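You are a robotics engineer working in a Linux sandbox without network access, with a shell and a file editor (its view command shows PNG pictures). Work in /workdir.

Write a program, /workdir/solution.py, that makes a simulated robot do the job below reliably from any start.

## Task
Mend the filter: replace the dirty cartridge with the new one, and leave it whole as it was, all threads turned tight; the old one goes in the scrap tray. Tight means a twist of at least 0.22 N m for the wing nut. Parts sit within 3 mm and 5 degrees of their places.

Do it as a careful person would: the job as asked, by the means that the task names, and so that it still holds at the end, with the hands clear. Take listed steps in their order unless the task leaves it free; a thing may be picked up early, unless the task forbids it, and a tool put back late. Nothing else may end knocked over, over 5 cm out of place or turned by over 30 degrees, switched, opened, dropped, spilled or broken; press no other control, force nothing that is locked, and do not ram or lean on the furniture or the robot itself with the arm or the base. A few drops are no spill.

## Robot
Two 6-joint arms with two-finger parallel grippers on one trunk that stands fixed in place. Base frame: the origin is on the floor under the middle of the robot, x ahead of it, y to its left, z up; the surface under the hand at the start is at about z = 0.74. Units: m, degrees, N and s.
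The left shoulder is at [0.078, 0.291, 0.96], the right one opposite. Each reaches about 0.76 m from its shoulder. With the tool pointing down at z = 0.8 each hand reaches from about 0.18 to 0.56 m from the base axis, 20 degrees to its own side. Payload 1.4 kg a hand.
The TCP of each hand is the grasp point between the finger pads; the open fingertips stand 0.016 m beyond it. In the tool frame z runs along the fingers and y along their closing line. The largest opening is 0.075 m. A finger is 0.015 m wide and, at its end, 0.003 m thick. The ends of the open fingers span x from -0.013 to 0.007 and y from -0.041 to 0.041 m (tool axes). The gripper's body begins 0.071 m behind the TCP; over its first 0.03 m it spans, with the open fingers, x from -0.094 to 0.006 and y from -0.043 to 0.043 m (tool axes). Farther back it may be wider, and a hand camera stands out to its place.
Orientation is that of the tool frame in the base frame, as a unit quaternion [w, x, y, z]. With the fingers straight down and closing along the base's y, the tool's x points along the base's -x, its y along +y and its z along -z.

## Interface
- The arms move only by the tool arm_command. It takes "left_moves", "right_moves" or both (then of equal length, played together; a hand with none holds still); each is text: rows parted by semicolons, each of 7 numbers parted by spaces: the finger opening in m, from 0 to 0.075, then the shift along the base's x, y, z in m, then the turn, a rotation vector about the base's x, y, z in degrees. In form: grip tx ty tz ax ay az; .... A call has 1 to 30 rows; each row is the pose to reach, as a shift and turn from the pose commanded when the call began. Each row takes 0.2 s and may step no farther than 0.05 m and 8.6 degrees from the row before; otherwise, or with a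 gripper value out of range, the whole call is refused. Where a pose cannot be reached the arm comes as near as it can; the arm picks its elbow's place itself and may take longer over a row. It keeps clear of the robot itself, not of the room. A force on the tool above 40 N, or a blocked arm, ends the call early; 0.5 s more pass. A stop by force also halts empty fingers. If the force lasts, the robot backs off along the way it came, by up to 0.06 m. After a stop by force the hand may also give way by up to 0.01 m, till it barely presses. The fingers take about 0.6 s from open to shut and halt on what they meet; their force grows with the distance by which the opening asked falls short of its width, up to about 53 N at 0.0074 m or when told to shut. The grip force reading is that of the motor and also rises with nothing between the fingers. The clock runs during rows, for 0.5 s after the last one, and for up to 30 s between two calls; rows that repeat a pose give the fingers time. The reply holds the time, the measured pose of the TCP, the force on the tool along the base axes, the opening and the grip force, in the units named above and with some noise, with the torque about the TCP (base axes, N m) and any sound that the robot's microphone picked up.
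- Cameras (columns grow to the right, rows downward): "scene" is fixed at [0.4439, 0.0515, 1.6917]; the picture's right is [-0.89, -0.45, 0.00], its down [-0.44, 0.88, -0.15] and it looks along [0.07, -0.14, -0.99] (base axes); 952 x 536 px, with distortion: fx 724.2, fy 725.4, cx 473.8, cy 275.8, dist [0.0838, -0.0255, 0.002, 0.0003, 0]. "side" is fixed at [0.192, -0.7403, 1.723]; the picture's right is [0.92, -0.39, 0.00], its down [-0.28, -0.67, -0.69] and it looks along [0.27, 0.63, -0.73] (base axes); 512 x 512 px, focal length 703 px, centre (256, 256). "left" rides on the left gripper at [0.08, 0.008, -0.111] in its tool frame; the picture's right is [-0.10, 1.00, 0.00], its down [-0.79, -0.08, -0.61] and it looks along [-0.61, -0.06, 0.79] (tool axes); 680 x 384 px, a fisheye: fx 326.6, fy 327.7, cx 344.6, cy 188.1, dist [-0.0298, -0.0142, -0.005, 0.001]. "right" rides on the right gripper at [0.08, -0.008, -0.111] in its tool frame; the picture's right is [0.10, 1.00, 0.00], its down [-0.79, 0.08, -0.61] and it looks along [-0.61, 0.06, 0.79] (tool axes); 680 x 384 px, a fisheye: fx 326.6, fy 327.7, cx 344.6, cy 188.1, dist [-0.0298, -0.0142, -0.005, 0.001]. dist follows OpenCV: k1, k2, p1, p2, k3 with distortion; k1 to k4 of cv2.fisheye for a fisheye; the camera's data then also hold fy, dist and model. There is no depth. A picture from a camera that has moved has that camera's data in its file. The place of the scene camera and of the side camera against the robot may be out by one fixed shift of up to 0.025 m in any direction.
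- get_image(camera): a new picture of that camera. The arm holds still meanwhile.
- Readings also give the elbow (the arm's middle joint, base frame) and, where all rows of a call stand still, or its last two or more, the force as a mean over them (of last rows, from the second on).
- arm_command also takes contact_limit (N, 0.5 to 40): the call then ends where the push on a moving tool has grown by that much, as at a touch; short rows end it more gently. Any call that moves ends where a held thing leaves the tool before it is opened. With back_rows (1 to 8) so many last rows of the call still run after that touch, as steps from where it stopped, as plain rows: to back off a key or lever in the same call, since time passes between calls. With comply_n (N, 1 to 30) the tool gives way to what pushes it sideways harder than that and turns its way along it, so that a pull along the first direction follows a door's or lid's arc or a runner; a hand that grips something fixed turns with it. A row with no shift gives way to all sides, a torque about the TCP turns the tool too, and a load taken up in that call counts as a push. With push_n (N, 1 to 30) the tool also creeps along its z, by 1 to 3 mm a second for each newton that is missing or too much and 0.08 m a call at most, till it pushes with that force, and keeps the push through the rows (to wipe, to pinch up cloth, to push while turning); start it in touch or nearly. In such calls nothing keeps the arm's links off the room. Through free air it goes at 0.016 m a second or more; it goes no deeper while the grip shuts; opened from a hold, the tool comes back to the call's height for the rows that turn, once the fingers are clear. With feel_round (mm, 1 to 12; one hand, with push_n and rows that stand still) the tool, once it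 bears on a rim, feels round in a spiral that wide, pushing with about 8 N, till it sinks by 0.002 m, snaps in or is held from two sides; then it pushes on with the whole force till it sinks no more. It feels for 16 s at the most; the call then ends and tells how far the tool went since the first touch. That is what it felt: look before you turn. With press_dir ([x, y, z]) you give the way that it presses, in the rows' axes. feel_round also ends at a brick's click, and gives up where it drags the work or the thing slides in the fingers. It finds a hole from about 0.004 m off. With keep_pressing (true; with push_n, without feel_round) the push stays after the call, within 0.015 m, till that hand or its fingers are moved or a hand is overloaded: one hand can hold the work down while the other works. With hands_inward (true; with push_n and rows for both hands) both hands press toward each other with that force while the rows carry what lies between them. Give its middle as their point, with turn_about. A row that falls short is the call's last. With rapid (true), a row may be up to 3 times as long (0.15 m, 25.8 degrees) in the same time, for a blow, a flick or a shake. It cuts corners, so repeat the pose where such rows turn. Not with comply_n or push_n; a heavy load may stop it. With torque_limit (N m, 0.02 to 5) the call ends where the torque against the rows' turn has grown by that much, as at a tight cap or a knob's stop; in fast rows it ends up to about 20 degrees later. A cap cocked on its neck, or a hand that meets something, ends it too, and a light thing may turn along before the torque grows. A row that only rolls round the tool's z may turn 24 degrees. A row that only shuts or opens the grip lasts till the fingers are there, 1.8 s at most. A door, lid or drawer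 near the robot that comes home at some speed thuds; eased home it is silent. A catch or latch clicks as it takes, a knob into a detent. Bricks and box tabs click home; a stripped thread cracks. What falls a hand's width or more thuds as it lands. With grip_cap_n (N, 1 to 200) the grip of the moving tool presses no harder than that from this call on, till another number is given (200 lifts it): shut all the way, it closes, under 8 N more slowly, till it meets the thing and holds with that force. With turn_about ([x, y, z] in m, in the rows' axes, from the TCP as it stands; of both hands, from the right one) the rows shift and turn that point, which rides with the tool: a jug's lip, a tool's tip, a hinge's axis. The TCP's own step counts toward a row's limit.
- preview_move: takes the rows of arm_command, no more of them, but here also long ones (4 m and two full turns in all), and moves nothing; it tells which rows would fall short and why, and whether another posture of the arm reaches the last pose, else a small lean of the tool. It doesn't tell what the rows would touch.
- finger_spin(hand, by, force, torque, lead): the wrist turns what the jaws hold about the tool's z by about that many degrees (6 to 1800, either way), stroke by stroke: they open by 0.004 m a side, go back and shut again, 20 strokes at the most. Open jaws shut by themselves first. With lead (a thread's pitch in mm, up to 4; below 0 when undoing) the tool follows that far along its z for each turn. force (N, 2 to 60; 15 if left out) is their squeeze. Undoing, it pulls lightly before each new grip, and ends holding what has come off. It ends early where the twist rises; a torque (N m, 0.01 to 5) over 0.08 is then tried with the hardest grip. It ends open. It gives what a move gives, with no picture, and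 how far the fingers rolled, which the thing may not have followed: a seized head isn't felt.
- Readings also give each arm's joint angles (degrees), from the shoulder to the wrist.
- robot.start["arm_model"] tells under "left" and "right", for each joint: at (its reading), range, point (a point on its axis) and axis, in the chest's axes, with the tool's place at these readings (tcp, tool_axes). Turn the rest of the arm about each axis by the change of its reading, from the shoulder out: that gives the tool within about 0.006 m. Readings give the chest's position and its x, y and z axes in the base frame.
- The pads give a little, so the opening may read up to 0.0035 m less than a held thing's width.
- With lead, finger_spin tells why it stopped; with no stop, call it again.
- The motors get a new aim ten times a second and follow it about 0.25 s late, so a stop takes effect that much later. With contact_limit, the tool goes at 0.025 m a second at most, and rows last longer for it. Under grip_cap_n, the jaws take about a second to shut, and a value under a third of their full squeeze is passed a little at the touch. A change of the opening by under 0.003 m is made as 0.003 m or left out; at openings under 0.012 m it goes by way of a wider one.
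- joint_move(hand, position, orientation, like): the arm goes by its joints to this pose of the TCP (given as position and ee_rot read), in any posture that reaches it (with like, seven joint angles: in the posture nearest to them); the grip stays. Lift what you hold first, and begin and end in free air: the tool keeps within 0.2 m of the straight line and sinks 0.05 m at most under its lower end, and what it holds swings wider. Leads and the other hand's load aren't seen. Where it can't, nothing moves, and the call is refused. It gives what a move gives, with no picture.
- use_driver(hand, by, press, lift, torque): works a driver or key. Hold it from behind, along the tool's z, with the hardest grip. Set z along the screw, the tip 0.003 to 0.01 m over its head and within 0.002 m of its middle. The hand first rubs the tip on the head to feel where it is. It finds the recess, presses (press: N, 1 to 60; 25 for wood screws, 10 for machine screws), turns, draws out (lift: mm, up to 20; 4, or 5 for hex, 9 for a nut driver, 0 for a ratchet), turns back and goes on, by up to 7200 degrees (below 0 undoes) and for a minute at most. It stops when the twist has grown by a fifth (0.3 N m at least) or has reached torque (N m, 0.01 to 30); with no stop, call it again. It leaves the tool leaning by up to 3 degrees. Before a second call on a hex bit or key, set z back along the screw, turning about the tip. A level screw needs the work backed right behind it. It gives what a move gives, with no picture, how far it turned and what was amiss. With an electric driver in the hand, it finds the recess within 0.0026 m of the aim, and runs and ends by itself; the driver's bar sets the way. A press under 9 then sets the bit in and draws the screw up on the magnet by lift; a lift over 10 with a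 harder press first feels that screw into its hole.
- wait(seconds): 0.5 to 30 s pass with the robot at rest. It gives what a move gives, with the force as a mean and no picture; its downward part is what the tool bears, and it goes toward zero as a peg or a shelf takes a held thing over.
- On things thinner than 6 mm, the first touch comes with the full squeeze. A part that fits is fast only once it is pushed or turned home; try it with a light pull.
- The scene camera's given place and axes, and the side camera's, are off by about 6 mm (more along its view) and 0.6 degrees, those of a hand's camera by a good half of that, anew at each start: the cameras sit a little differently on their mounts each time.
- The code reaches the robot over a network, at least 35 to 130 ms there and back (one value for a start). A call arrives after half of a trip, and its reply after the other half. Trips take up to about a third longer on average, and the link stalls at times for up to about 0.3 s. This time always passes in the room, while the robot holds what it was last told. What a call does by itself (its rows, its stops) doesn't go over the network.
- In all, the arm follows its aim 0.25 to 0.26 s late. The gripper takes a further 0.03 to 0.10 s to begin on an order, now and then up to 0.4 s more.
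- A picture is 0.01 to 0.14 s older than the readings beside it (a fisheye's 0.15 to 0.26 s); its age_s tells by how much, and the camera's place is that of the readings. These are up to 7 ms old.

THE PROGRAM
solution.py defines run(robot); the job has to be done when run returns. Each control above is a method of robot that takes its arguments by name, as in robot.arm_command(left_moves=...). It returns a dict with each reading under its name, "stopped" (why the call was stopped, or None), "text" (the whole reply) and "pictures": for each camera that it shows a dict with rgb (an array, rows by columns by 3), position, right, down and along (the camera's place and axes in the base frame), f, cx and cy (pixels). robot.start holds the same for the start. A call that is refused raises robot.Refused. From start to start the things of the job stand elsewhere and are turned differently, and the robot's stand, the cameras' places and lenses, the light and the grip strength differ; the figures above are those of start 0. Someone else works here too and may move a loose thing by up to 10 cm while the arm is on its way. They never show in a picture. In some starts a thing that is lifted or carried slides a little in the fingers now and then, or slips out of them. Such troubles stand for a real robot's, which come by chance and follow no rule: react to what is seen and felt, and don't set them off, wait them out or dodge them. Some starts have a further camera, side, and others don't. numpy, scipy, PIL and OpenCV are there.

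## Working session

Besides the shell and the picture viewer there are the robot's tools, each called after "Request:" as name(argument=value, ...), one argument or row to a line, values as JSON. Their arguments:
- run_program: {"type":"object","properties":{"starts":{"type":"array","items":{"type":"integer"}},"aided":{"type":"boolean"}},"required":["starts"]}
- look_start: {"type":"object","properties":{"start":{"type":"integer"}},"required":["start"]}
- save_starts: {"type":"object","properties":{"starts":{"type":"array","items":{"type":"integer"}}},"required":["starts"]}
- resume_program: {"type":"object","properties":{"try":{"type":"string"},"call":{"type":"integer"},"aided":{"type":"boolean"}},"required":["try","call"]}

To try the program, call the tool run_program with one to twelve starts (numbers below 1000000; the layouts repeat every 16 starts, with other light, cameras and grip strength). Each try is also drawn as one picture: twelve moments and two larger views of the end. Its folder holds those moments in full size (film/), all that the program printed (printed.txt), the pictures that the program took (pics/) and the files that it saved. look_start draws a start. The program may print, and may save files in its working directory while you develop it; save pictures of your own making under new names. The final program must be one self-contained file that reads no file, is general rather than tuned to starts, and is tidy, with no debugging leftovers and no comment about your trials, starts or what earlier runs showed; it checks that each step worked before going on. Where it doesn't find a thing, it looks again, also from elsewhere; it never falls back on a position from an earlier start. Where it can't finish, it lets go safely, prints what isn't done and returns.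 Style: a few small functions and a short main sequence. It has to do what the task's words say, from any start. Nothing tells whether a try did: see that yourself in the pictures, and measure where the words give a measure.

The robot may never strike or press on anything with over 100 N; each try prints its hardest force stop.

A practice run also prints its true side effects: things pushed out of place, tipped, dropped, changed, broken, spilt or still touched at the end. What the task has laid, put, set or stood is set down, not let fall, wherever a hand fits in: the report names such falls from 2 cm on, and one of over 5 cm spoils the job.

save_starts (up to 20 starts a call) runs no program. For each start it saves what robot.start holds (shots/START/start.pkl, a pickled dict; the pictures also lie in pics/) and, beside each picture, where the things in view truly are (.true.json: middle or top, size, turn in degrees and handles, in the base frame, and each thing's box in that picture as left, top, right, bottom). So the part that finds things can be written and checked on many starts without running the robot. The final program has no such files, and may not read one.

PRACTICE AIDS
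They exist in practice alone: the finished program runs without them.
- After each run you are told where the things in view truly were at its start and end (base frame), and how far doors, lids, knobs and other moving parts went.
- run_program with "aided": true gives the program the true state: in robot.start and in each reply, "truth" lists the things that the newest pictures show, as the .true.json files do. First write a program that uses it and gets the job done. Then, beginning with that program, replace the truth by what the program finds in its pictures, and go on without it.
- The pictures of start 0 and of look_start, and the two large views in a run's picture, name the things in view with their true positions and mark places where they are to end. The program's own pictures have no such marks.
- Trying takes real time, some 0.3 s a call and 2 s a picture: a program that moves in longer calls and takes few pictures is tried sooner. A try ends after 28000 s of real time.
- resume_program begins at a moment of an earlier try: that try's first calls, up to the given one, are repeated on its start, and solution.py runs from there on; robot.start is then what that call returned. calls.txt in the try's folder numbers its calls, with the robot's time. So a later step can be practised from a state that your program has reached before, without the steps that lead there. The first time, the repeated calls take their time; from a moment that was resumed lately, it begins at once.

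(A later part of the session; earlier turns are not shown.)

```bash
cd /workdir; sed -n 420,880p solution.py
```

```text
        cov = self.cov + spread((0.0012, 6), (0.0004, 3), (0, 9))
        offset = view.offset(model(np.zeros(18)), 90) if first else (0, 0)
        x, cov, view.support = fit(view, model, cov, (14, 10, 6, 4, 2, 2), offset)
        self.error, self.cov = self.error + x, cov
        view.pose = self.camera(self.error)
        return view

    def joints_for(self, target, joints):
        """Joint angles for a tool pose. The elbow stays bent: a stretched arm misjudges the force."""
        joints, miss = self.solve(inv(self.frame(self.error)) @ target, joints, self.error[:6], [1, 1, 20, 1, 1, 1])
        if np.linalg.norm(miss[:3]) > 0.01:
            raise Trouble(f"the {self.side} hand does not reach {target[:3, 3].round(3)}")
        return joints

    def reaches(self, target):
        miss = self.solve(inv(self.frame(self.error)) @ target, self.zero, self.error[:6], [3, 3, 25, 6, 3, 3])[1]
        return np.abs(miss).max() < 0.001

    def rows(self, aims):
        """The argument of a move from the present aim through these joint aims."""
        start = self.chain(self.aim)[0]
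        steps = [gap(start, self.chain(aim)[0]) for aim in aims]
        rows = [(self.grip, *d[:3], *np.degrees(d[3:])) for d in steps]
        return {f"{self.side}_moves": ";".join(" ".join(f"{v:.5f}" for v in row) for row in rows)}

    def clears_body(self, stops):
        aims = [self.joints_for(stop, self.zero) for stop in stops]
        return "robot's body" not in self.robot.preview_move(**self.rows(aims))["text"]

    def between(self, first, last):
        """Joint aims that lead from the first to the last in steps that a row can take."""
        d = gap(self.chain(first)[0], self.chain(last)[0])
        if np.linalg.norm(d[:3]) < 0.048 and np.linalg.norm(d[3:]) < np.radians(8.4):
            return [last]
        return self.between(first, (first + last) / 2) + self.between((first + last) / 2, last)

    def send(self, path, **options):
        """Play a list of joint aims as rows; tells why they stopped early, if they did."""
        while path:
            path = [aim for pair in zip([self.aim] + path, path) for aim in self.between(*pair)]
            aims, path = path[:30], path[30:]
            self.note(self.robot.arm_command(**self.rows(aims), **options))
            why = self.reply["stopped"] or ""
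            cut = why or f"{self.side} hand out of reach" in self.reply["text"]
            self.aim = self.joints if cut else aims[-1]
            short = np.linalg.norm(gap(self.chain(aims[-1])[0], self.chain(self.joints)[0])[:3])
            if why or short > (0.012 if cut else 0.05):
                return why or f"the {self.side} hand fell short"
        return ""

    def move(self, target, angle=6.0, **options):
        start, joints = self.where(), self.joints
        d = gap(start, target)
        n = int(np.ceil(max(np.linalg.norm(d[:3]) / 0.025, np.degrees(np.linalg.norm(d[3:])) / angle, 1)))
        path = [joints := self.joints_for(shifted(start, d * k / n), joints) for k in range(1, n + 1)]
        return self.send(path + path[-1:], **options)

    def follow(self, stops):
        """Go through free air from stop to stop, and learn by how much the arm trails its aim."""
        for stop in stops:
            if np.linalg.norm(gap(self.where(), stop)) > 0.005:
                if why := self.move(stop):
                    raise Trouble(why)
                self.aim = self.aim + 0.4 * (self.joints - self.aim)
                if gap(self.where(), stop)[2] > 0.007:
                    self.steer(stop)

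    def steer(self, target):
        """A short move that also makes up for what friction and sag have left."""
        return self.send([self.aim + 0.8 * (self.joints_for(target, self.joints) - self.joints)] * 2)

    def settle(self, target, within=0.0015):
        self.move(target)
        for _ in range(3):
            if np.linalg.norm(gap(self.where(), target)[:3]) > within:
                self.steer(target)

    def lift(self, height):
        start = self.where()
        for dz in np.arange(0.008, height + 0.008, 0.008):
            if self.steer(raised(start, dz)):
                break

    def lower(self, target, guided=0.0, up=UP):
        """Sink to the target, unsteered over the last `guided` of the way, and tell how much of it is left.

        It ends early where something bears the hand.
        """
        def left():
            return gap(target, self.where())[:3] @ up

        self.move(raised(target, max(left() - 0.006, 0), up))
        stalled = 0
        while stalled < 0.006 and (way := left()) > 0.0007:
            step = min(np.clip(abs(way - guided) / 3, 0.002, 0.005), way + 0.0005)
            if self.steer(raised(target, way - step, up) if way > guided else raised(self.where(), -step, up)):
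                break
            stalled = stalled + step if way - left() < 0.2 * step else 0
        return left()

    def set_grip(self, opening, **options):
        self.grip = min(opening, OPEN)
        self.send([self.aim] * 2, **options)


# ---------------------------------------------------------------- parts

STUD_TIP = 0.126
CLEAR, LOW = 0.142, 0.058              # heights for carrying: over the stud, and over the bare table
FRONT, BACK = -0.24, 0.125             # the room to work in, between the robot and the leaflet behind the filter
STAND_FACE, STAND_TOP = 0.163, 0.135   # the robot's stand: its x in the base frame, and its height over the table
SLACK = 0.017                          # how much wider than a part the fingers open
SWING = 70                             # degrees that the wrist turns to either side at the wing nut


class Part:
    """A part, and where it was last seen. Sizes are given in mm.

    size: its width between the fingers, its thickness and its height
    holds: how far above its foot it is gripped, standing and lying
    levels: the height of its foot when it is fitted, and where the stud begins to guide it
    least: the share of its outline that a picture has to show
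    tips: the angles by which it may be tipped when it rests; without 180, both its ends are alike
    ends: the length between its end faces, and how far off its axis the TCP stays to hold those
    """

    def __init__(self, name, solids, size, holds, levels, least, pitch=28, tips=(0, 90, 180), ends=()):
        self.name, self.solids, self.least, self.pitch, self.tips = name, solids, least, pitch, tips
        self.width, self.thickness, self.height = MM * np.array(size)
        self.hold, self.waist, self.seat, self.entry, *self.ends = MM * np.array(holds + levels + ends)
        self.corners, self.colour = np.vstack([corners for corners, _, _ in solids]), solids[0][1]
        self.winged, self.reversible = self.thickness < self.width, 180 not in tips
        self.at, self.in_hand, self.tried = upright((0, 0, self.seat)), None, []
        self.placed, self.astray = False, False
        self.table, self.home, self.first_yaw = None, None, None

    def middle(self, at=None):
        return apply(self.at if at is None else at, (0, 0, self.height / 2))

    def resting(self, place, yaw, tip=0):
        """Its pose with its middle over a place, and its lowest point at that place's height."""
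        at = upright(place, yaw) @ tipped(self.height / 2, tip)
        return raised(at, place[2] - apply(at, self.corners)[:, 2].min())


def standing(at):
    return at[2, 2] > 0.85


def lying(at):
    return abs(at[2, 2]) <= 0.85


def on_stud(at):
    return np.linalg.norm(at[:2, 3]) < 0.012 and at[2, 3] > 0.02 and standing(at)


def on_ledge(at):
    """Whether a small part at this pose stands beside the stud, on the cartridge or on the cover's shoulder."""
    return bool(at[2, 3] > 0.068 and 0.012 <= np.linalg.norm(at[:2, 3]) < 0.03 and standing(at))


def on_plate(place):
    return abs(place[0]) < 0.06 and abs(place[1]) < 0.095


class Table:
    """The parts, each with the place near which it is kept, the tray, and the clutter that an overview has shown."""

    def __init__(self, homes):
        self.parts, self.clutter, self.tray = list(homes), None, None
        for part, home in homes.items():
            part.table, part.home = self, np.array([*home, 0])


def room(hand, part, points):
    """How far each point keeps from all but this part."""
    table, (x, y, z) = part.table, points.T
    posts = [(0, 0, 0.012, STUD_TIP), (0, 0, 0.038, 0.03), (0, 0.05, 0.012, 0.034), (0, -0.05, 0.012, 0.034)]
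    posts += itertools.product((-0.039, 0.039), (-0.072, 0.072), [0.008], [0.012])
    posts += [(*other.middle()[:2], other.width * (0.75 if lying(other.at) else 0.5),
               other.middle()[2] + other.height / 2) for other in table.parts if other is not part]
    if part.in_hand is None and (on_stud(part.at) or on_ledge(part.at)):
        posts = [post for post in posts if np.hypot(*post[:2]) > 0.06] + [(0, 0, 0.005, STUD_TIP)] * on_ledge(part.at)
    blocks = [(np.hypot(x - u, y - v) - radius, top) for u, v, radius, top in posts]
    base = inv(hand.frame(hand.error))
    face = min(STAND_FACE, apply(base @ part.at, part.corners)[:, 0].min())
    blocks += [(np.maximum(abs(x) - 0.05, abs(y) - 0.085), 0.008),
               (np.max([abs(x) - 0.041, 0.85 * abs(x) + 0.53 * abs(y) - 0.047, abs(y) - 0.062], axis=0), 0.022),
               (table.clutter.query(points[:, :2])[0], 0.018),
               (apply(base, points)[:, 0] - face, STAND_TOP),
               (BACK + 0.3 * z - x, 0.27)]
    if table.tray is not None:
        u, v, _ = abs(apply(inv(table.tray), points)).T
        blocks.append((abs(np.maximum(u - 0.058, v - 0.073)) - 0.004, 0.032))
    return np.min([np.maximum(distance, z - top) for distance, top in blocks], axis=0)


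def bare_places(hand, part):
    """Places where the part can stand free, the nearest to its home first."""
    grid = itertools.product(np.arange(FRONT + part.width / 2, BACK, 0.03), np.arange(-0.35, 0.35, 0.03), [0])
    places = np.array([part.home] + sorted(grid, key=lambda place: np.linalg.norm(place - part.home)))
    return places[room(hand, part, places) > part.width / 2 + 0.03]


# ---------------------------------------------------------------- moving about

def hover(part, at, tool):
    """The tool pose drawn back along the fingers till they are clear of the stud and of the part at this pose."""
    top = max(apply(at, part.corners)[:, 2].max(), STUD_TIP * on_stud(at))
    return raised(tool, (top + 0.032 - tool[2, 3]) / tool[2, 2], tool[:3, 2])


def cramped(hand, part, at, width, tool):
    """How short of room the open hand is on its way in to the part: 0 to 3, or endless where it doesn't fit."""
    if tool[2, 2] > -0.5:
        return np.inf
    shape = np.vstack([gripper(min(width + SLACK, OPEN)), gripper(width - 0.006)])
    if np.any(apply(tool, shape)[:, 2] < np.where(shape[:, 2] > -0.05, -0.005, 0.004)):
        return np.inf
    least = room(hand, part, np.vstack([apply(m, shape) for m in (tool, hover(part, at, tool))])).min()
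    return sum(least < bound for bound in (0.008, 0.003, 0)) if least > -0.005 else np.inf


def in_reach(hand, part, at, tool):
    stops = [hover(part, at, tool), tool, raised(tool, CLEAR + 0.01 - at[2, 3] if on_stud(at) else 0.04)]
    return all(map(hand.reaches, stops)) and hand.clears_body(stops + [raised(stops[-1], 0.03)])


def choose(hand, part, groups, useful=lambda at: True):
    """A width and a tool pose to pick the part up or set it down, from groups of poses with their width.

    Poses with room for the hand come first, in their groups' order; those that were tried in vain come later.
    """
    options = []
    for i, (width, tools) in enumerate(groups):
        for tool in tools:
            at = part.at if part.in_hand is None else tool @ part.in_hand
            again = sum(np.linalg.norm(gap(tool, other) * [25, 25, 25, 1, 1, 1]) < 0.4 for other in part.tried)
            if (rank := cramped(hand, part, at, width, tool) + 2 * again) < np.inf:
                options.append(((max(rank, 1), i, rank), at, width, tool))
    for _, at, width, tool in sorted(options, key=lambda option: option[0]):
        if in_reach(hand, part, at, tool) and useful(at):
            part.tried.append(tool)
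            return width, tool
    raise Trouble(f"the {hand.side} hand has no room for the {part.name}")


def carried(hand, part, start, end):
    """Stops that take the held part from over one tool pose to over another, high only where they have to."""
    shape = np.vstack([gripper(hand.span), part.middle(part.in_hand), apply(part.in_hand, part.corners)])
    way = [shifted(start, t * gap(start, end)) for t in np.linspace(0, 1, 30)]
    hang = max(-(shape @ m[2, :3]).min() for m in way)
    low, high = ([raised(m, z + hang - m[2, 3]) for m in way] for z in (LOW, CLEAR))
    blocked = [i for i, m in enumerate(low) if room(hand, part, apply(m, shape)).min() < 0.02]
    if not blocked:
        return [low[0], low[-1]]
    i, j = blocked[0] - 1, blocked[-1] + 1
    return (([low[0], low[i], high[i]] if i >= 0 else [high[0]])
            + ([high[j], low[j], low[-1]] if j < len(way) else [high[-1]]))


def travel(hand, target, part=None):
    """Go clear of everything to the target; a wide turn leads through the middle of the wrist's range."""
    ends, way = [hand.where(), target], gap(hand.where(), target)
    if np.linalg.norm(way[3:]) > 1.8:
        halfway = target[:3, 3] - way[:3] / 2
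        ends.insert(1, upright(halfway, hand.heading(halfway)) @ grasp(0, 25))
    if np.linalg.norm(way[:2]) < 0.02 and np.linalg.norm(way[3:5]) < 0.5:
        stops = []
    elif part:
        stops = [stop for pair in zip(ends, ends[1:]) for stop in carried(hand, part, *pair)]
    else:
        stops = [raised(m, max(CLEAR + 0.02 - m[2, 3], 0)) for m in ends]
    hand.follow(stops + [target])


def park(hand):
    side = 1 if hand.side == "left" else -1
    travel(hand, hand.frame(hand.error) @ upright((0.32, side * 0.37, TABLE_Z), side * 10) @ grasp(0.27, 10))


def stand_off(hand, place, height=0.19, turn=0.0, least=15):
    """Go to where the hand's camera has a clear view of a place."""
    def tool(pitch):
        x, _, z = (grasp(height, pitch) @ hand.seat)[:3, 3]
        back = x + (z - place[2]) * np.tan(np.radians(pitch + 22))
        return upright(below, hand.heading(below) + turn) @ pose((-back, 0, 0)) @ grasp(height, pitch)

    below = min(place[0], BACK - 0.06), place[1], 0
    pitches = [pitch for pitch in range(least, 47, 3) if hand.reaches(tool(pitch))]
    if not pitches:
        raise Trouble(f"the {hand.side} hand gets no view of {np.round(place, 2)}")
    travel(hand, tool(pitches[0]))


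def tour(hand, place, height=0.19):
    """Stand off from a place on several sides, then from every stretch of the table."""
    grid = itertools.product((-0.27, -0.13, 0.02), (-0.4, -0.2, 0, 0.2, 0.4), [0])
    grid = sorted(grid, key=lambda stretch: np.linalg.norm(stretch - place))
    turns = (0, 55, -55)
    for place, turn in [(place, turn) for turn in turns] + [(p, turn) for turn in turns for p in grid]:
        with contextlib.suppress(Trouble):
            stand_off(hand, place, height, turn)
            yield np.array(place)


# ---------------------------------------------------------------- finding

def find_plate(view):
    """The filter's frame: the nearest blue patch of its plate's size within reach."""
    plates = [upright((*middle, TABLE_Z), yaw)
              for middle, long, short, yaw in view.patches("blue", TABLE_Z + 0.005, (0.45, 0), 0.5)
              if abs(long - 0.17) < 0.015 and abs(short - 0.103) < 0.012 and np.linalg.norm(middle) < 0.68]
    return min(plates, key=lambda plate: plate[0, 3], default=None)


def spot_tray(view):
    """The pose of the scrap tray's floor, if the whole tray is in the picture."""
    for middle, long, short, yaw in view.patches("orange", 0.02, (-0.1, 0), 0.45):
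        if 0.135 < long < 0.21 and 0.105 < short < 0.17 and middle[0] < BACK + 0.025:
            return upright((*middle, 0.004), yaw)


def leeway(at):
    """How far a part may truly be from this guess at its pose."""
    if on_stud(at) and at[2, 2] > 0.995:
        return spread((0.001, 2), (0.003, 1), (0.02, 2), (0.3, 1))
    if on_plate(at[:2, 3]) or 0.1 < abs(at[2, 2]) < 0.995:
        return spread((0.005, 3), (0.15, 2), (0.3, 1))
    if lying(at):
        return spread((0.002, 1), (0.008, 2), (0.3, 1), (0.06, 1), (0.15, 1))
    return spread((0.008, 2), (0.0005, 1), (0.005, 2), (0.3, 1))


def guesses(view, part, near, half):
    """Lists of poses that the part may have near a place: on or by the stud, and on each patch of its colour.

    Bare steel is easily mistaken, so it is sought the way it last stood, unless it has gone astray.
    """
    steel, eye = part.colour == "steel", view.pose[:3, 3]
    yaws, tips = range(0, 180, 20) if part.winged else [0], part.tips
    if steel and not part.astray:
        tips = [] if on_stud(part.at) else [90 if lying(part.at) else 0]
    if steel and lying(part.at):
        yield [part.at]
    if len(tips) != 1 and np.abs(near[:2]).max() < half:
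        levels = [part.seat] if steel else np.arange(part.seat, part.entry + 0.004, 0.004)
        yield [upright((0, 0, z), yaw) for z in levels for yaw in yaws]
        if part.astray and part.height < 0.03:
            yield [upright((0, 0, 0.097 if part.winged else part.seat), yaw) @ pose((0.021, 0, 0))
                   for yaw in range(0, 360, 15)]
        if part.astray and not steel:
            yield [upright((0, 0, part.entry + dz), yaw) @ tipped(0, tip)
                   for dz in (-0.006, 0, 0.006) for yaw in range(0, 360, 30) for tip in (8, 16, 24)]
    shifts = [(*d, 0) for d in itertools.product(np.array([-1, 0, 1]) * part.thickness / 6, repeat=2)]
    for middle, long, short, _ in view.patches(part.colour, part.height / 2, near, half):
        sized = 0.6 * part.width < long < 1.5 * part.width + 2 * part.height and short < 2 * part.width
        known = steel and not on_plate(middle) and part.table.clutter.query(middle)[0] < 0.008
        ray = (np.array([*middle, part.height / 2]) - eye) / (part.height / 2 - eye[2])
        for tip in tips if sized and not known and middle[0] < BACK + 0.045 else ():
            rise = part.middle(part.resting((0, 0, 0), 0, tip))
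            yield [part.resting(eye + ray * (ground + rise[2] - eye[2]) - rise + shift, yaw, tip)
                   for ground in ((0.006, 0.022) if on_plate(middle) else (0,)) for shift in shifts
                   for yaw in (range(0, 180 if part.reversible else 360, 20) if tip % 180 else yaws)]


def coils(view, at):
    """How clearly the picture shows the stripes of a spring's coils at this pose."""
    x, y, _ = apply(inv(at), view.pose[:3, 3])
    angle, z = np.meshgrid(np.arctan2(y, x) + np.linspace(-1.1, 1.1, 11), np.linspace(0, 0.0178, 24))
    points = apply(inv(view.pose) @ at, np.dstack([0.0105 * np.cos(angle), 0.0105 * np.sin(angle), z]))
    shade = np.log(cv2.remap(view.channel["grey"], view.lens(points).astype(np.float32), None, cv2.INTER_LINEAR) + 10)
    shade -= shade.mean(0)
    return abs(np.mean(shade * np.exp(2j * np.pi * z / 0.0046))) / (shade.std() + 0.05)


def seek(view, part, poses):
    """The best pose near one of these, and its share. Where a spring shows little outline, its coils count."""
    if part.colour != "steel" or not (lying(poses[0]) or on_ledge(poses[0])):
        return match(view, part.solids, poses, leeway)
    for step in (0.004, 0.003, 0.002, 0.001, 0):
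        at = max(poses, key=lambda at: coils(view, at))
        poses = [upright(part.middle(at) + (x, y, 0), 2500 * turn) @ pose(-part.middle(at)) @ at
                 for x, y, turn in itertools.product((-step, 0, step), repeat=3)]
    return at, 1.7 * coils(view, at)


def propped(view, part, at):
    """The pose near this one, and its share, of a part that may lean on something."""
    poses = [at @ upright((0, 0, 0), yaw) @ tipped(part.height / 2, 14) @ upright((0, 0, 0), -yaw)
             for yaw in range(0, 360, 60)]
    found, share = match(view, part.solids, poses, lambda _: spread((0.008, 3), (0.25, 3)))
    return found, share * (apply(found, part.corners)[:, 2].min() < 0.024) - 0.08


def sunken(part, at):
    """Whether the part, at this pose, would cut into the table or the filter's seat."""
    x, y, z = apply(at, part.corners).T
    return np.any(z < np.where(np.hypot(x, y) < 0.028, 0.025, -0.007))


def mistaken(hand, view, part, at):
    """Whether the part, at this pose, would float, cut into something else, or be hidden by it."""
    middle, corners = part.middle(at), apply(at, part.corners)
    low, ray = corners[:, 2].min(), (view.pose[:3, 3] - middle) / (view.pose[2, 3] - middle[2])
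    sight = middle + np.outer(np.arange(low + 0.002, 0.12, 0.002) - middle[2], ray)
    borne = low < 0.004 or room(hand, part, np.array([[*middle[:2], low]]))[0] < 0.005
    free = room(hand, part, np.vstack([sight, corners])).min() > -0.003
    return not (borne and free or on_stud(at) or on_ledge(at))


def grounded(view, part, at):
    """A small part's pose, slid along the line of sight till it rests on the table, if it nearly does."""
    low, ray = apply(at, part.corners)[:, 2].min(), part.middle(at) - view.pose[:3, 3]
    near = part.height < 0.03 and low < 0.007 and not on_plate(part.middle(at))
    return pose(-ray * low / ray[2]) @ at if near else at


def spot(hand, part, near, half):
    """Look for the part near a place. Returns its likeliest pose, and how sure that is: over 1 is sure enough."""
    def possible(at):
        return not sunken(part, at) and not (part.colour == "steel" and mistaken(hand, view, part, at))

    view = hand.look()
    found, share = match(view, part.solids, [part.at], leeway)
    share *= not part.astray or possible(found)
    if share < part.least + 0.1:
        rivals = [seek(view, part, poses) for poses in guesses(view, part, near, half)]
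        if part.astray and part.colour != "steel":
            rivals += [propped(view, part, at) for at, _ in sorted(rivals, key=lambda result: result[1])[-2:]]
        rivals = [(at, share) for at, share in rivals if possible(at)]
        found, share = max([(found, share + 0.08 * (not part.astray))] + rivals, key=lambda result: result[1])
    return grounded(view, part, found), share / part.least


def locate(hand, part):
    """Look round till the part is seen; what may be the part gets a closer look."""
    for i, place in enumerate(tour(hand, part.middle())):
        part.astray |= i > 2
        found, sure = spot(hand, part, place, 0.16)
        if 0.65 < sure <= 1:
            middle = part.middle(found)
            with contextlib.suppress(Trouble):
                stand_off(hand, middle, 0.165)
                found, sure = spot(hand, part, middle, 0.08)
        if sure > 1:
            part.at, part.astray = found, False
            return
    raise Trouble(f"the {part.name} is not to be seen")


def find_spare(hand, part):
    """Find a part that already stands on the table, and no longer count it as clutter."""
    locate(hand, part)
    points = part.table.clutter.data
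    part.table.clutter = KDTree(points[np.linalg.norm(points - part.middle()[:2], axis=1) > 0.055])


def find_tray(hand, table):
```

```bash
cd /workdir; sed -n 880,1352p solution.py
```

```text
def find_tray(hand, table):
    for _ in tour(hand, np.zeros(3) if table.tray is None else table.tray[:3, 3], 0.24):
        if (tray := spot_tray(hand.look())) is not None:
            table.tray = tray
            return tray
    raise Trouble("the scrap tray is not to be seen")


def overviews(robot, hands):
    """Pictures of the table with both arms out of the way: from the fixed cameras, then from the hands."""
    for hand in hands:
        park(hand)
    for camera in ("scene", "scene", "side"):
        if camera in robot.start["pictures"]:
            yield View(robot.get_image(camera=camera)["pictures"][camera])
    for hand in hands:
        for place in ((0.5, 0.1, 0), (0.5, -0.1, 0)):
            stand_off(hand, apply(hand.frame(hand.error), place) * [1, 1, 0], 0.27)
            yield View(robot.get_image(camera=hand.side)["pictures"][hand.side])
        park(hand)


def survey(robot, hands, table):
    """Find the filter, and note what else is on the table."""
    for view in overviews(robot, hands):
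        if (site := find_plate(view)) is not None:
            break
    else:
        raise Trouble("the filter is not to be seen")
    for hand in hands:
        hand.site = site
    view.pose = inv(site) @ view.pose
    busy, points = view.from_above("busy", 0, (-0.1, 0), 0.45)
    busy &= apply(site, points)[..., 0] > STAND_FACE + 0.04
    table.clutter = KDTree(points[ndimage.binary_opening(busy, iterations=2), :2])
    table.tray = spot_tray(view)


def calibrate(hand, landmarks):
    """Learn the hand's errors from several views of the filter."""
    park(hand.other)
    least = 15 if hand.side == "left" else 27
    views = [(0.21, 0, 0), (0.17, 0, 9), (0.18, -35, 3), (0.18, 35, 3), (0.16, 0, 9)]
    for attempt in range(3):
        for i, (height, turn, more) in enumerate(views):
            stand_off(hand, (0, 0, 0.03), height + 0.015 * attempt, turn, least + more)
            view = hand.look(landmarks, first=i == 0)
        if view.support > 0.3:
            return
        hand.forget()
    raise Trouble(f"the {hand.side} hand's camera does not make out the filter")


# ---------------------------------------------------------------- handling

def holding(hand, excess=0.004):
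    return -0.004 < hand.reading("opening") - hand.span < excess


def held(hand, part):
    return hand.where() @ part.in_hand


def check_hold(hand, part):
    """See how the part lies in the fingers now."""
    if not holding(hand):
        raise Trouble(f"the {part.name} is not in the fingers")
    view, tool, solids = hand.look(), hand.where(), placed(part.in_hand, part.solids)
    slid = [raised(tool, dz) @ pose((dx, 0, 0), (0, tilt, 0))
            for dz in np.arange(-0.012, 0.004, 0.003) for dx in (-0.002, 0, 0.002) for tilt in (-0.2, 0, 0.2)]
    firm, loose = (np.diag(np.square([0.0012, 0.0007, 0.002, 0.02, tilt, 0.03])) for tilt in (0.03, 0.08))
    found, share = match(view, solids, [tool], lambda _: firm)
    other, better = match(view, solids, slid, lambda _: loose)
    if better > max(1.2 * share, 0.9 * part.least):
        found, share = other, better
    if share > 0.7 * part.least:
        part.in_hand = inv(tool) @ found @ part.in_hand


def upright_grips(hand, part):
    """Groups of tool poses that hold a part which stands on its foot, or aslant one which stands on its head.

    A winged part is held by its wings' tips, or failing that across its hub.
    """
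    def group(width, turn, holds):
        yaws = hand.heading(foot[:3, 3]) + np.array([0, 30, -30, 60, -60, 90, -90])
        if part.winged:
            yaws = sorted(yaw_of(foot) + turn + np.array([0, 180]), key=lambda yaw: -np.cos(np.radians(yaw - yaws[0])))
        return width, [foot @ upright((0, 0, 0), yaw - yaw_of(foot)) @ hold for yaw in yaws for hold in holds]

    foot = part.at if standing(part.at) else part.at @ tipped(part.height / 2, 180)
    usual = ([grasp(part.hold, part.pitch + more) for more in (0, 8, 16)] if standing(part.at)
             else [grasp(part.waist, 50, 0.012)])
    groups = [group(part.width, 0, holds) for holds in (usual, [grasp(part.hold, pitch) for pitch in (12, -5, -22)])]
    if part.winged:
        groups.append(group(part.thickness, 90, [grasp(0.005, pitch, 0.013) for pitch in (22, 40, 5, -15, -35, 58)]))
    return groups


def lying_grips(part, at):
    """Groups of tool poses that hold a fallen part.

    First those aslant, which a quarter turn of the wrist rights; then plain ones; then by its ends and near its foot.
    The lower the part, the nearer to the fingertips' lowest corner it is taken.
    """
    def group(width, height, depth, ways, rolls=(0, 0.25, -0.25)):
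        point = apply(at, (0, 0, height))
        return width, [upright(point, along + yaw) @ pose(turn=(roll, 0, 0)) @ grasp(0, pitch, depth)
                       @ pose((-low * max(pitch, 0) / 120, 0, 0)) for roll in rolls for yaw, pitch in ways]

    along = np.degrees(np.arctan2(at[1, 2], at[0, 2]))
    low = np.clip(0.022 - 0.72 * part.thickness, 0, 0.0095)
    aslant = [(180, 50), (0, -40)] + [(0, 50), (180, -40)] * part.reversible + [(180, 42), (0, -33)]
    plain = list(itertools.product((0, 180), (28, 12, 44, -5, -22, -38)))
    groups = [group(part.width, part.waist, 0.003 + low, ways) for ways in (aslant, plain)]
    if part.ends:
        length, off = part.ends
        groups += [group(length, length / 2, off, [(yaw + 90, pitch) for yaw, pitch in plain], [0]),
                   group(part.width, part.waist / 2, 0.003 + low, plain)]
    return groups


def approach(hand, part):
    """Point the open fingers at the part, and return the tool pose that holds it, after a last look."""
    for _ in range(4):
        before, middle = part.at, part.middle()
        groups = lying_grips(part, before) if lying(before) else upright_grips(hand, part)
        hand.span, tool = choose(hand, part, groups)
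        hand.set_grip(hand.span + SLACK)
        travel(hand, hover(part, before, tool))
        found, sure = spot(hand, part, middle, 0.14)
        turn = gap(before, found)[3:] if part.winged else np.cross(before[:3, 2], found[:3, 2])
        still = np.linalg.norm(part.middle(found) - middle) < 0.007 and np.linalg.norm(turn) < 0.3
        if sure <= (0.75 if still else 1):
            break
        part.at = found
        if still and before[:3, 2] @ found[:3, 2] > 0:
            return pose(part.middle(), turn) @ pose(-middle) @ tool
        part.tried.pop()
    part.astray = part.colour != "steel"
    raise Trouble(f"the {part.name} is no longer where it was")


def grip(hand, part):
    """Go in along the fingers and shut them; close to the table, the last of the way is straight down."""
    tool = approach(hand, part)
    spare = max(0.008 - apply(tool, gripper(hand.grip))[:, 2].min(), 0)
    bottom = raised(tool, -0.002 * (part.winged and lying(part.at)))
    if hand.lower(raised(tool, spare), up=-tool[:3, 2]) > 0.005 or spare and hand.lower(bottom) > 0.007:
        raise Trouble(f"the fingers do not get down beside the {part.name}")
    take(hand, part)
    hand.set_grip(0, grip_cap_n=40)
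    if not holding(hand, 0.0016):
        part.in_hand = None
        raise Trouble(f"the fingers missed the {part.name}, or caught more than it")


def take(hand, part):
    """Note the part's pose in the hand, with its y axis along the fingers' closing line if that runs across it."""
    tool = hand.where()
    if part.reversible and tool[:3, 2] @ part.at[:3, 2] > 0:
        part.at = part.at @ tipped(part.height / 2, 180)
    axis = part.at[:3, 2]
    y = part.at[:3, 1] if part.winged and hand.span < part.width else tool[:3, 1]
    x = np.cross(y if abs(y @ axis) < 0.7 else np.cross(axis, UP), axis)
    x /= np.linalg.norm(x)
    part.in_hand = inv(tool) @ pose(part.at[:3, 3], np.c_[x, np.cross(axis, x), axis])
    part.placed = False


def pick(hand, part):
    (unscrew if part.winged and on_stud(part.at) else grip)(hand, part)
    hand.lift(CLEAR - held(hand, part)[2, 3] if on_stud(part.at) else 0.016)
    check_hold(hand, part)


def let_go(hand, part):
    hand.send([hand.joints] * 2)
    part.at, part.in_hand, part.tried = held(hand, part), None, []
    hand.set_grip(hand.span + SLACK)
    hand.lift(part.height - part.hold + 0.02)


def rightable(hand, part, at):
    width, tools = lying_grips(part, at)[0]
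    return any(cramped(hand, part, at, width, tool) == 0 and in_reach(hand, part, at, tool) for tool in tools)


def set_down(hand, part, place=None):
    """Set the part down, on its foot if the grip allows: at this place, or on bare table where it can be righted."""
    places = bare_places(hand, part) if place is None else [place]
    groups = [(hand.span, [part.resting(site, hand.heading(site) + turn, tip) @ inv(part.in_hand)
                           for site in places for turn in (0, 45, -45, 90, -90, 135, -135, 180) for tip in tips])
              for tips in ([0], [-10, 10, -20, 20], [-part.tips[1], part.tips[1]])]
    tool = choose(hand, part, groups, lambda at: standing(at) or place is not None or rightable(hand, part, at))[1]
    rest = tool @ part.in_hand
    travel(hand, raised(rest, 0.04) @ inv(part.in_hand), part)
    check_hold(hand, part)
    hand.lower(raised(rest, -0.006) @ inv(part.in_hand), 0.008)
    check_hold(hand, part)
    if gap(rest, held(hand, part))[2] > 0.01:
        raise Trouble(f"the {part.name} does not get down")
    let_go(hand, part)


def put_on_stud(hand, part):
    """Lower the part over the stud; where it catches, lift it a little, look and try beside."""
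    yaw = hand.heading((0, 0)) + (50 if part.winged else 0)
    home = part.seat + (0.010 if part.winged else 0.003)

    def tool(z, miss=(0, 0)):
        return upright((*miss, z), yaw) @ inv(part.in_hand)

    travel(hand, tool(CLEAR + 0.003), part)
    check_hold(hand, part)
    if part.entry < 0.1:
        hand.lower(tool(part.entry + 0.02))
        check_hold(hand, part)
    for miss in 0.0013 * np.array([(0, 0), (0, 0), (1, 0), (0, 1), (-1, 0), (0, -1)]):
        hand.lower(tool(part.seat - 0.005, miss), part.entry - part.seat + 0.006)
        check_hold(hand, part)
        level = held(hand, part)[2, 3]
        if level < max(home, min(part.entry - 0.02, part.seat + 0.009)):
            if part.winged:
                yaw -= 110
                hand.move(tool(level - 0.003), angle=8, torque_limit=0.15)
            return let_go(hand, part)
        hand.settle(tool(level + 0.01))
        check_hold(hand, part)
    raise Trouble(f"the {part.name} does not go onto the stud")


def release(hand, part):
    """Empty the hand: set down what it still holds, or note where that fell."""
    for _ in range(6):
        if part.in_hand is None:
            break
        with contextlib.suppress(Trouble, hand.robot.Refused):
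            hand.set_grip(0)
            at = held(hand, part)
            if holding(hand):
                hand.lift(CLEAR - at[2, 3] if on_plate(at[:2, 3]) else 0.016)
                set_down(hand, part)
            else:
                part.at, part.in_hand, part.astray = upright(at[:3, 3] * [1, 1, 0]), None, True
    if part.in_hand is not None:
        hand.lower(raised(hand.where(), -held(hand, part)[2, 3] - 0.03))
        let_go(hand, part)
    if hand.grip == 0:
        hand.set_grip(hand.span + SLACK)


# ---------------------------------------------------------------- the wing nut

def see_nut(hand, nut):
    """Find the nut's height and yaw on the stud."""
    view = hand.look(BASE + placed(pose((0, 0, 0.03)), COVER))
    poses = [upright((0, 0, nut.at[2, 3] + dz), yaw) for dz in (-0.002, 0, 0.002) for yaw in range(0, 180, 10)]
    found, share = match(view, NUT, poses, lambda _: spread((0.0005, 2), (0.003, 1), (0.01, 2), (0.2, 1)))
    if share < 0.2:
        raise Trouble("the wing nut is not to be seen on the stud")
    nut.at = upright((0, 0, found[2, 3]), yaw_of(found))
    if nut.first_yaw is None:
        nut.first_yaw = yaw_of(found)


def stroke(hand, nut, way, lead=0, **options):
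    """Grip the nut as far back as the wrist goes and turn it: way 1 undoes it, -1 does it up.

    The fingers take the wings' tips where those lie within the wrist's swing, and else the hub.
    Returns whether they hold the tips, and why the turn stopped early.
    """
    heading = hand.heading((0, 0))

    def plan():
        slack = (way * (yaw_of(nut.at) - heading) + SWING) % 180
        return heading - way * (SWING - slack % 90 + (lead if slack < 90 else 0)), slack < 90

    def tool(yaw, tips):
        return upright(nut.at[:3, 3], yaw) @ grasp(0.0175 if tips else 0.020, nut.pitch)

    hand.set_grip(0.06)
    travel(hand, raised(tool(*plan()), 0.002))
    if plan()[1] or lead:
        see_nut(hand, nut)
    start, tips = plan()
    hand.settle(tool(start, tips))
    hand.set_grip(0, grip_cap_n=200 if lead else 40)
    if abs(hand.reading("opening") - (nut.width if tips else 0.017)) > 0.005:
        hand.set_grip(0.06)
        see_nut(hand, nut)
        return False, "missed"
    why = hand.move(tool(start + way * (30 if tips else 54) if lead else heading + way * SWING, tips), **options)
    turned = yaw_of(hand.where()) - start
    nut.at = upright(nut.at[:3, 3], yaw_of(nut.at) + (turned if tips else way * max(way * turned - 24, 0)))
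    return tips, why


def follows_pull(hand, nut):
    """Whether the gripped nut is seen to rise with a light pull, and to go on rising with a second one."""
    aim, pulled = hand.aim, raised(hand.where(), 0.01)
    take(hand, nut)
    for rise in (0.0013, 0.004):
        hand.steer(pulled)
        hand.steer(pulled)
        check_hold(hand, nut)
        if held(hand, nut)[2, 3] < nut.at[2, 3] + rise:
            hand.send([aim] * 2)
            nut.in_hand = None
            return False
    return True


def unscrew(hand, nut):
    """Undo the nut till it is free of the thread."""
    hand.span = nut.width
    for i in range(60):
        tips, why = stroke(hand, nut, 1, lead=6 if i < 2 else 0, angle=8)
        if tips and not why and nut.at[2, 3] > nut.seat + 0.006 and follows_pull(hand, nut):
            return
    raise Trouble("the wing nut does not come off")


def screw_down(hand, nut):
    """Run the nut down till it meets the cover, then turn it slowly till the twist has been reached twice.

    Friction in the wrist adds to the twist that is felt, so the limit rises while the wings are short of where they
    stood at first.
    """
    def seated():
        return nut.at[2, 3] < nut.seat + 0.0015

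    stops = 0
    for _ in range(80):
        if stops:
            limit = float(np.clip(0.25 + 0.05 * stops, 0.35, 0.5))
            stops += "torque" in stroke(hand, nut, -1, lead=6, angle=2, torque_limit=limit)[1]
        else:
            stops += "torque" in stroke(hand, nut, -1, angle=4 if seated() else 8, torque_limit=0.15)[1] and seated()
        if stops >= 3:
            hand.set_grip(0.06)
            see_nut(hand, nut)
            if stops == 8 or (nut.first_yaw + 1 - yaw_of(nut.at)) % 180 < 30:
                return seated()
    raise Trouble("the wing nut does not come tight")


# ---------------------------------------------------------------- the job

def make_room(hand, part):
    """Move taller parts away from beside this one; tells whether there were any."""
    def apart(place):
        return np.linalg.norm((place - part.middle())[:2])

    crowd = [other for other in part.table.parts if other.height > 1.4 * part.height and other.colour != "dark"
             and not on_plate(other.middle()) and apart(other.middle()) < (other.width + part.width) / 2 + 0.03]
    for other in crowd:
        other.home = next((place for place in bare_places(hand, other) if apart(place) > 0.14), other.home)
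        remove(hand, other)
    return bool(crowd)


def persist(hand, part, attempt):
    """Find the part and make the attempt, again and again till it tells that the work is done."""
    park(hand.other)
    part.tried = []
    for _ in range(14):
        locate(hand, part)
        try:
            if not part.placed and make_room(hand, part):
                part.astray, part.tried = True, []
                locate(hand, part)
            if attempt():
                return
        except (Trouble, hand.robot.Refused) as trouble:
            print(f"Trying again: {trouble}.")
            release(hand, part)
    raise Trouble(f"the {part.name} did not get to its place")


def bring(hand, part, put, there):
    """Pick the part up and put it, till it is seen to be there; failing that, the other hand sets it out first."""
    def attempt():
        if there() and part.placed:
            return True
        pick(hand, part)
        put()
        part.placed = True

    def set_out():
        pick(hand.other, part)
        set_down(hand.other, part)
        return True

    part.placed = False
    try:
        persist(hand, part, attempt)
    except Trouble as trouble:
        print(f"Trying the other hand: {trouble}.")
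        persist(hand.other, part, set_out)
        persist(hand, part, attempt)


def remove(hand, part):
    bring(hand, part, lambda: set_down(hand, part), lambda: standing(part.at) and not on_stud(part.at))


def scrap(hand, part):
    def in_tray():
        x, y, z = abs(apply(inv(find_tray(hand, part.table)), part.middle()))
        return x < 0.045 and y < 0.06 and z < part.height / 2 + 0.012

    bring(hand, part, lambda: set_down(hand, part, part.table.tray[:3, 3]), in_tray)


def install(hand, part):
    def put():
        over_stud = upright((0, 0, CLEAR), hand.heading((0, 0))) @ inv(part.in_hand)
        suited = standing(part.at) and hand.span == part.width and hand.reaches(over_stud)
        (put_on_stud if suited else set_down)(hand, part)

    top = part.seat + (0.010 if part.winged else 0.002)
    bring(hand, part, put, lambda: on_stud(part.at) and part.at[2, 3] < top)


def tighten(hand, nut):
    persist(hand, nut, lambda: (screw_down if on_stud(nut.at) else install)(hand, nut))


def plan(robot, left, right):
    """The job's steps: a name, a function and its arguments."""
    nut = Part("wing nut", NUT, (38.8, 17, 20), (19, 15), (111, 126), least=0.3, pitch=22,
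               tips=(0, 101, 180), ends=(12.5, 12))
    cover = Part("cover", COVER, (64.4, 64.4, 81), (53, 45), (30, 66), least=0.46,
                 tips=(0, 90, 138, 180), ends=(67.2, 31))
    spring = Part("spring", SPRING, (23, 23, 18), (20, 12), (74, 126), least=0.4, pitch=22,
                  tips=(0, 90), ends=(18, 8))
    dirty = Part("dirty cartridge", DIRTY, (46, 46, 44), (30, 22), (30, 37), least=0.4, pitch=34,
                 tips=(0, 90), ends=(44, 3))
    new = Part("new cartridge", CARTRIDGE, (46, 46, 44), (32, 22), (30, 37), least=0.27, tips=(0, 90), ends=(44, 3))
    table = Table({nut: (-0.115, 0.03), spring: (-0.105, -0.045), cover: (-0.19, -0.08),
                   new: (0, 0.18), dirty: (-0.1, -0.2)})
    new.at = upright(new.home)
    closed_filter = BASE + placed(cover.at, COVER)
    return [("find the filter", survey, robot, (left, right), table),
            ("sight the right hand", calibrate, right, closed_filter),
            ("sight the left hand", calibrate, left, closed_filter),
            ("find the new cartridge", find_spare, left, new),
            ("take off the wing nut", remove, left, nut),
            ("take off the cover", remove, left, cover),
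            ("take off the spring", remove, left, spring),
            ("put the dirty cartridge in the scrap tray", scrap, right, dirty),
            ("fit the new cartridge", install, left, new),
            ("fit the spring", install, left, spring),
            ("fit the cover", install, left, cover),
            ("fit the wing nut", install, left, nut),
            ("tighten the wing nut", tighten, left, nut)]


def run(robot):
    left, right = Hand(robot, "left"), Hand(robot, "right")
    left.other, right.other = right, left
    steps = plan(robot, left, right)
    for i, (_, step, *arguments) in enumerate(steps):
        try:
            step(*arguments)
        except (Trouble, robot.Refused) as trouble:
            print(f"Stopped: {trouble}. Not done: {'; '.join(task for task, *_ in steps[i:])}.")
            break
    for hand in (left, right):
        with contextlib.suppress(Trouble, robot.Refused):
            hand.set_grip(OPEN)
            park(hand)
```

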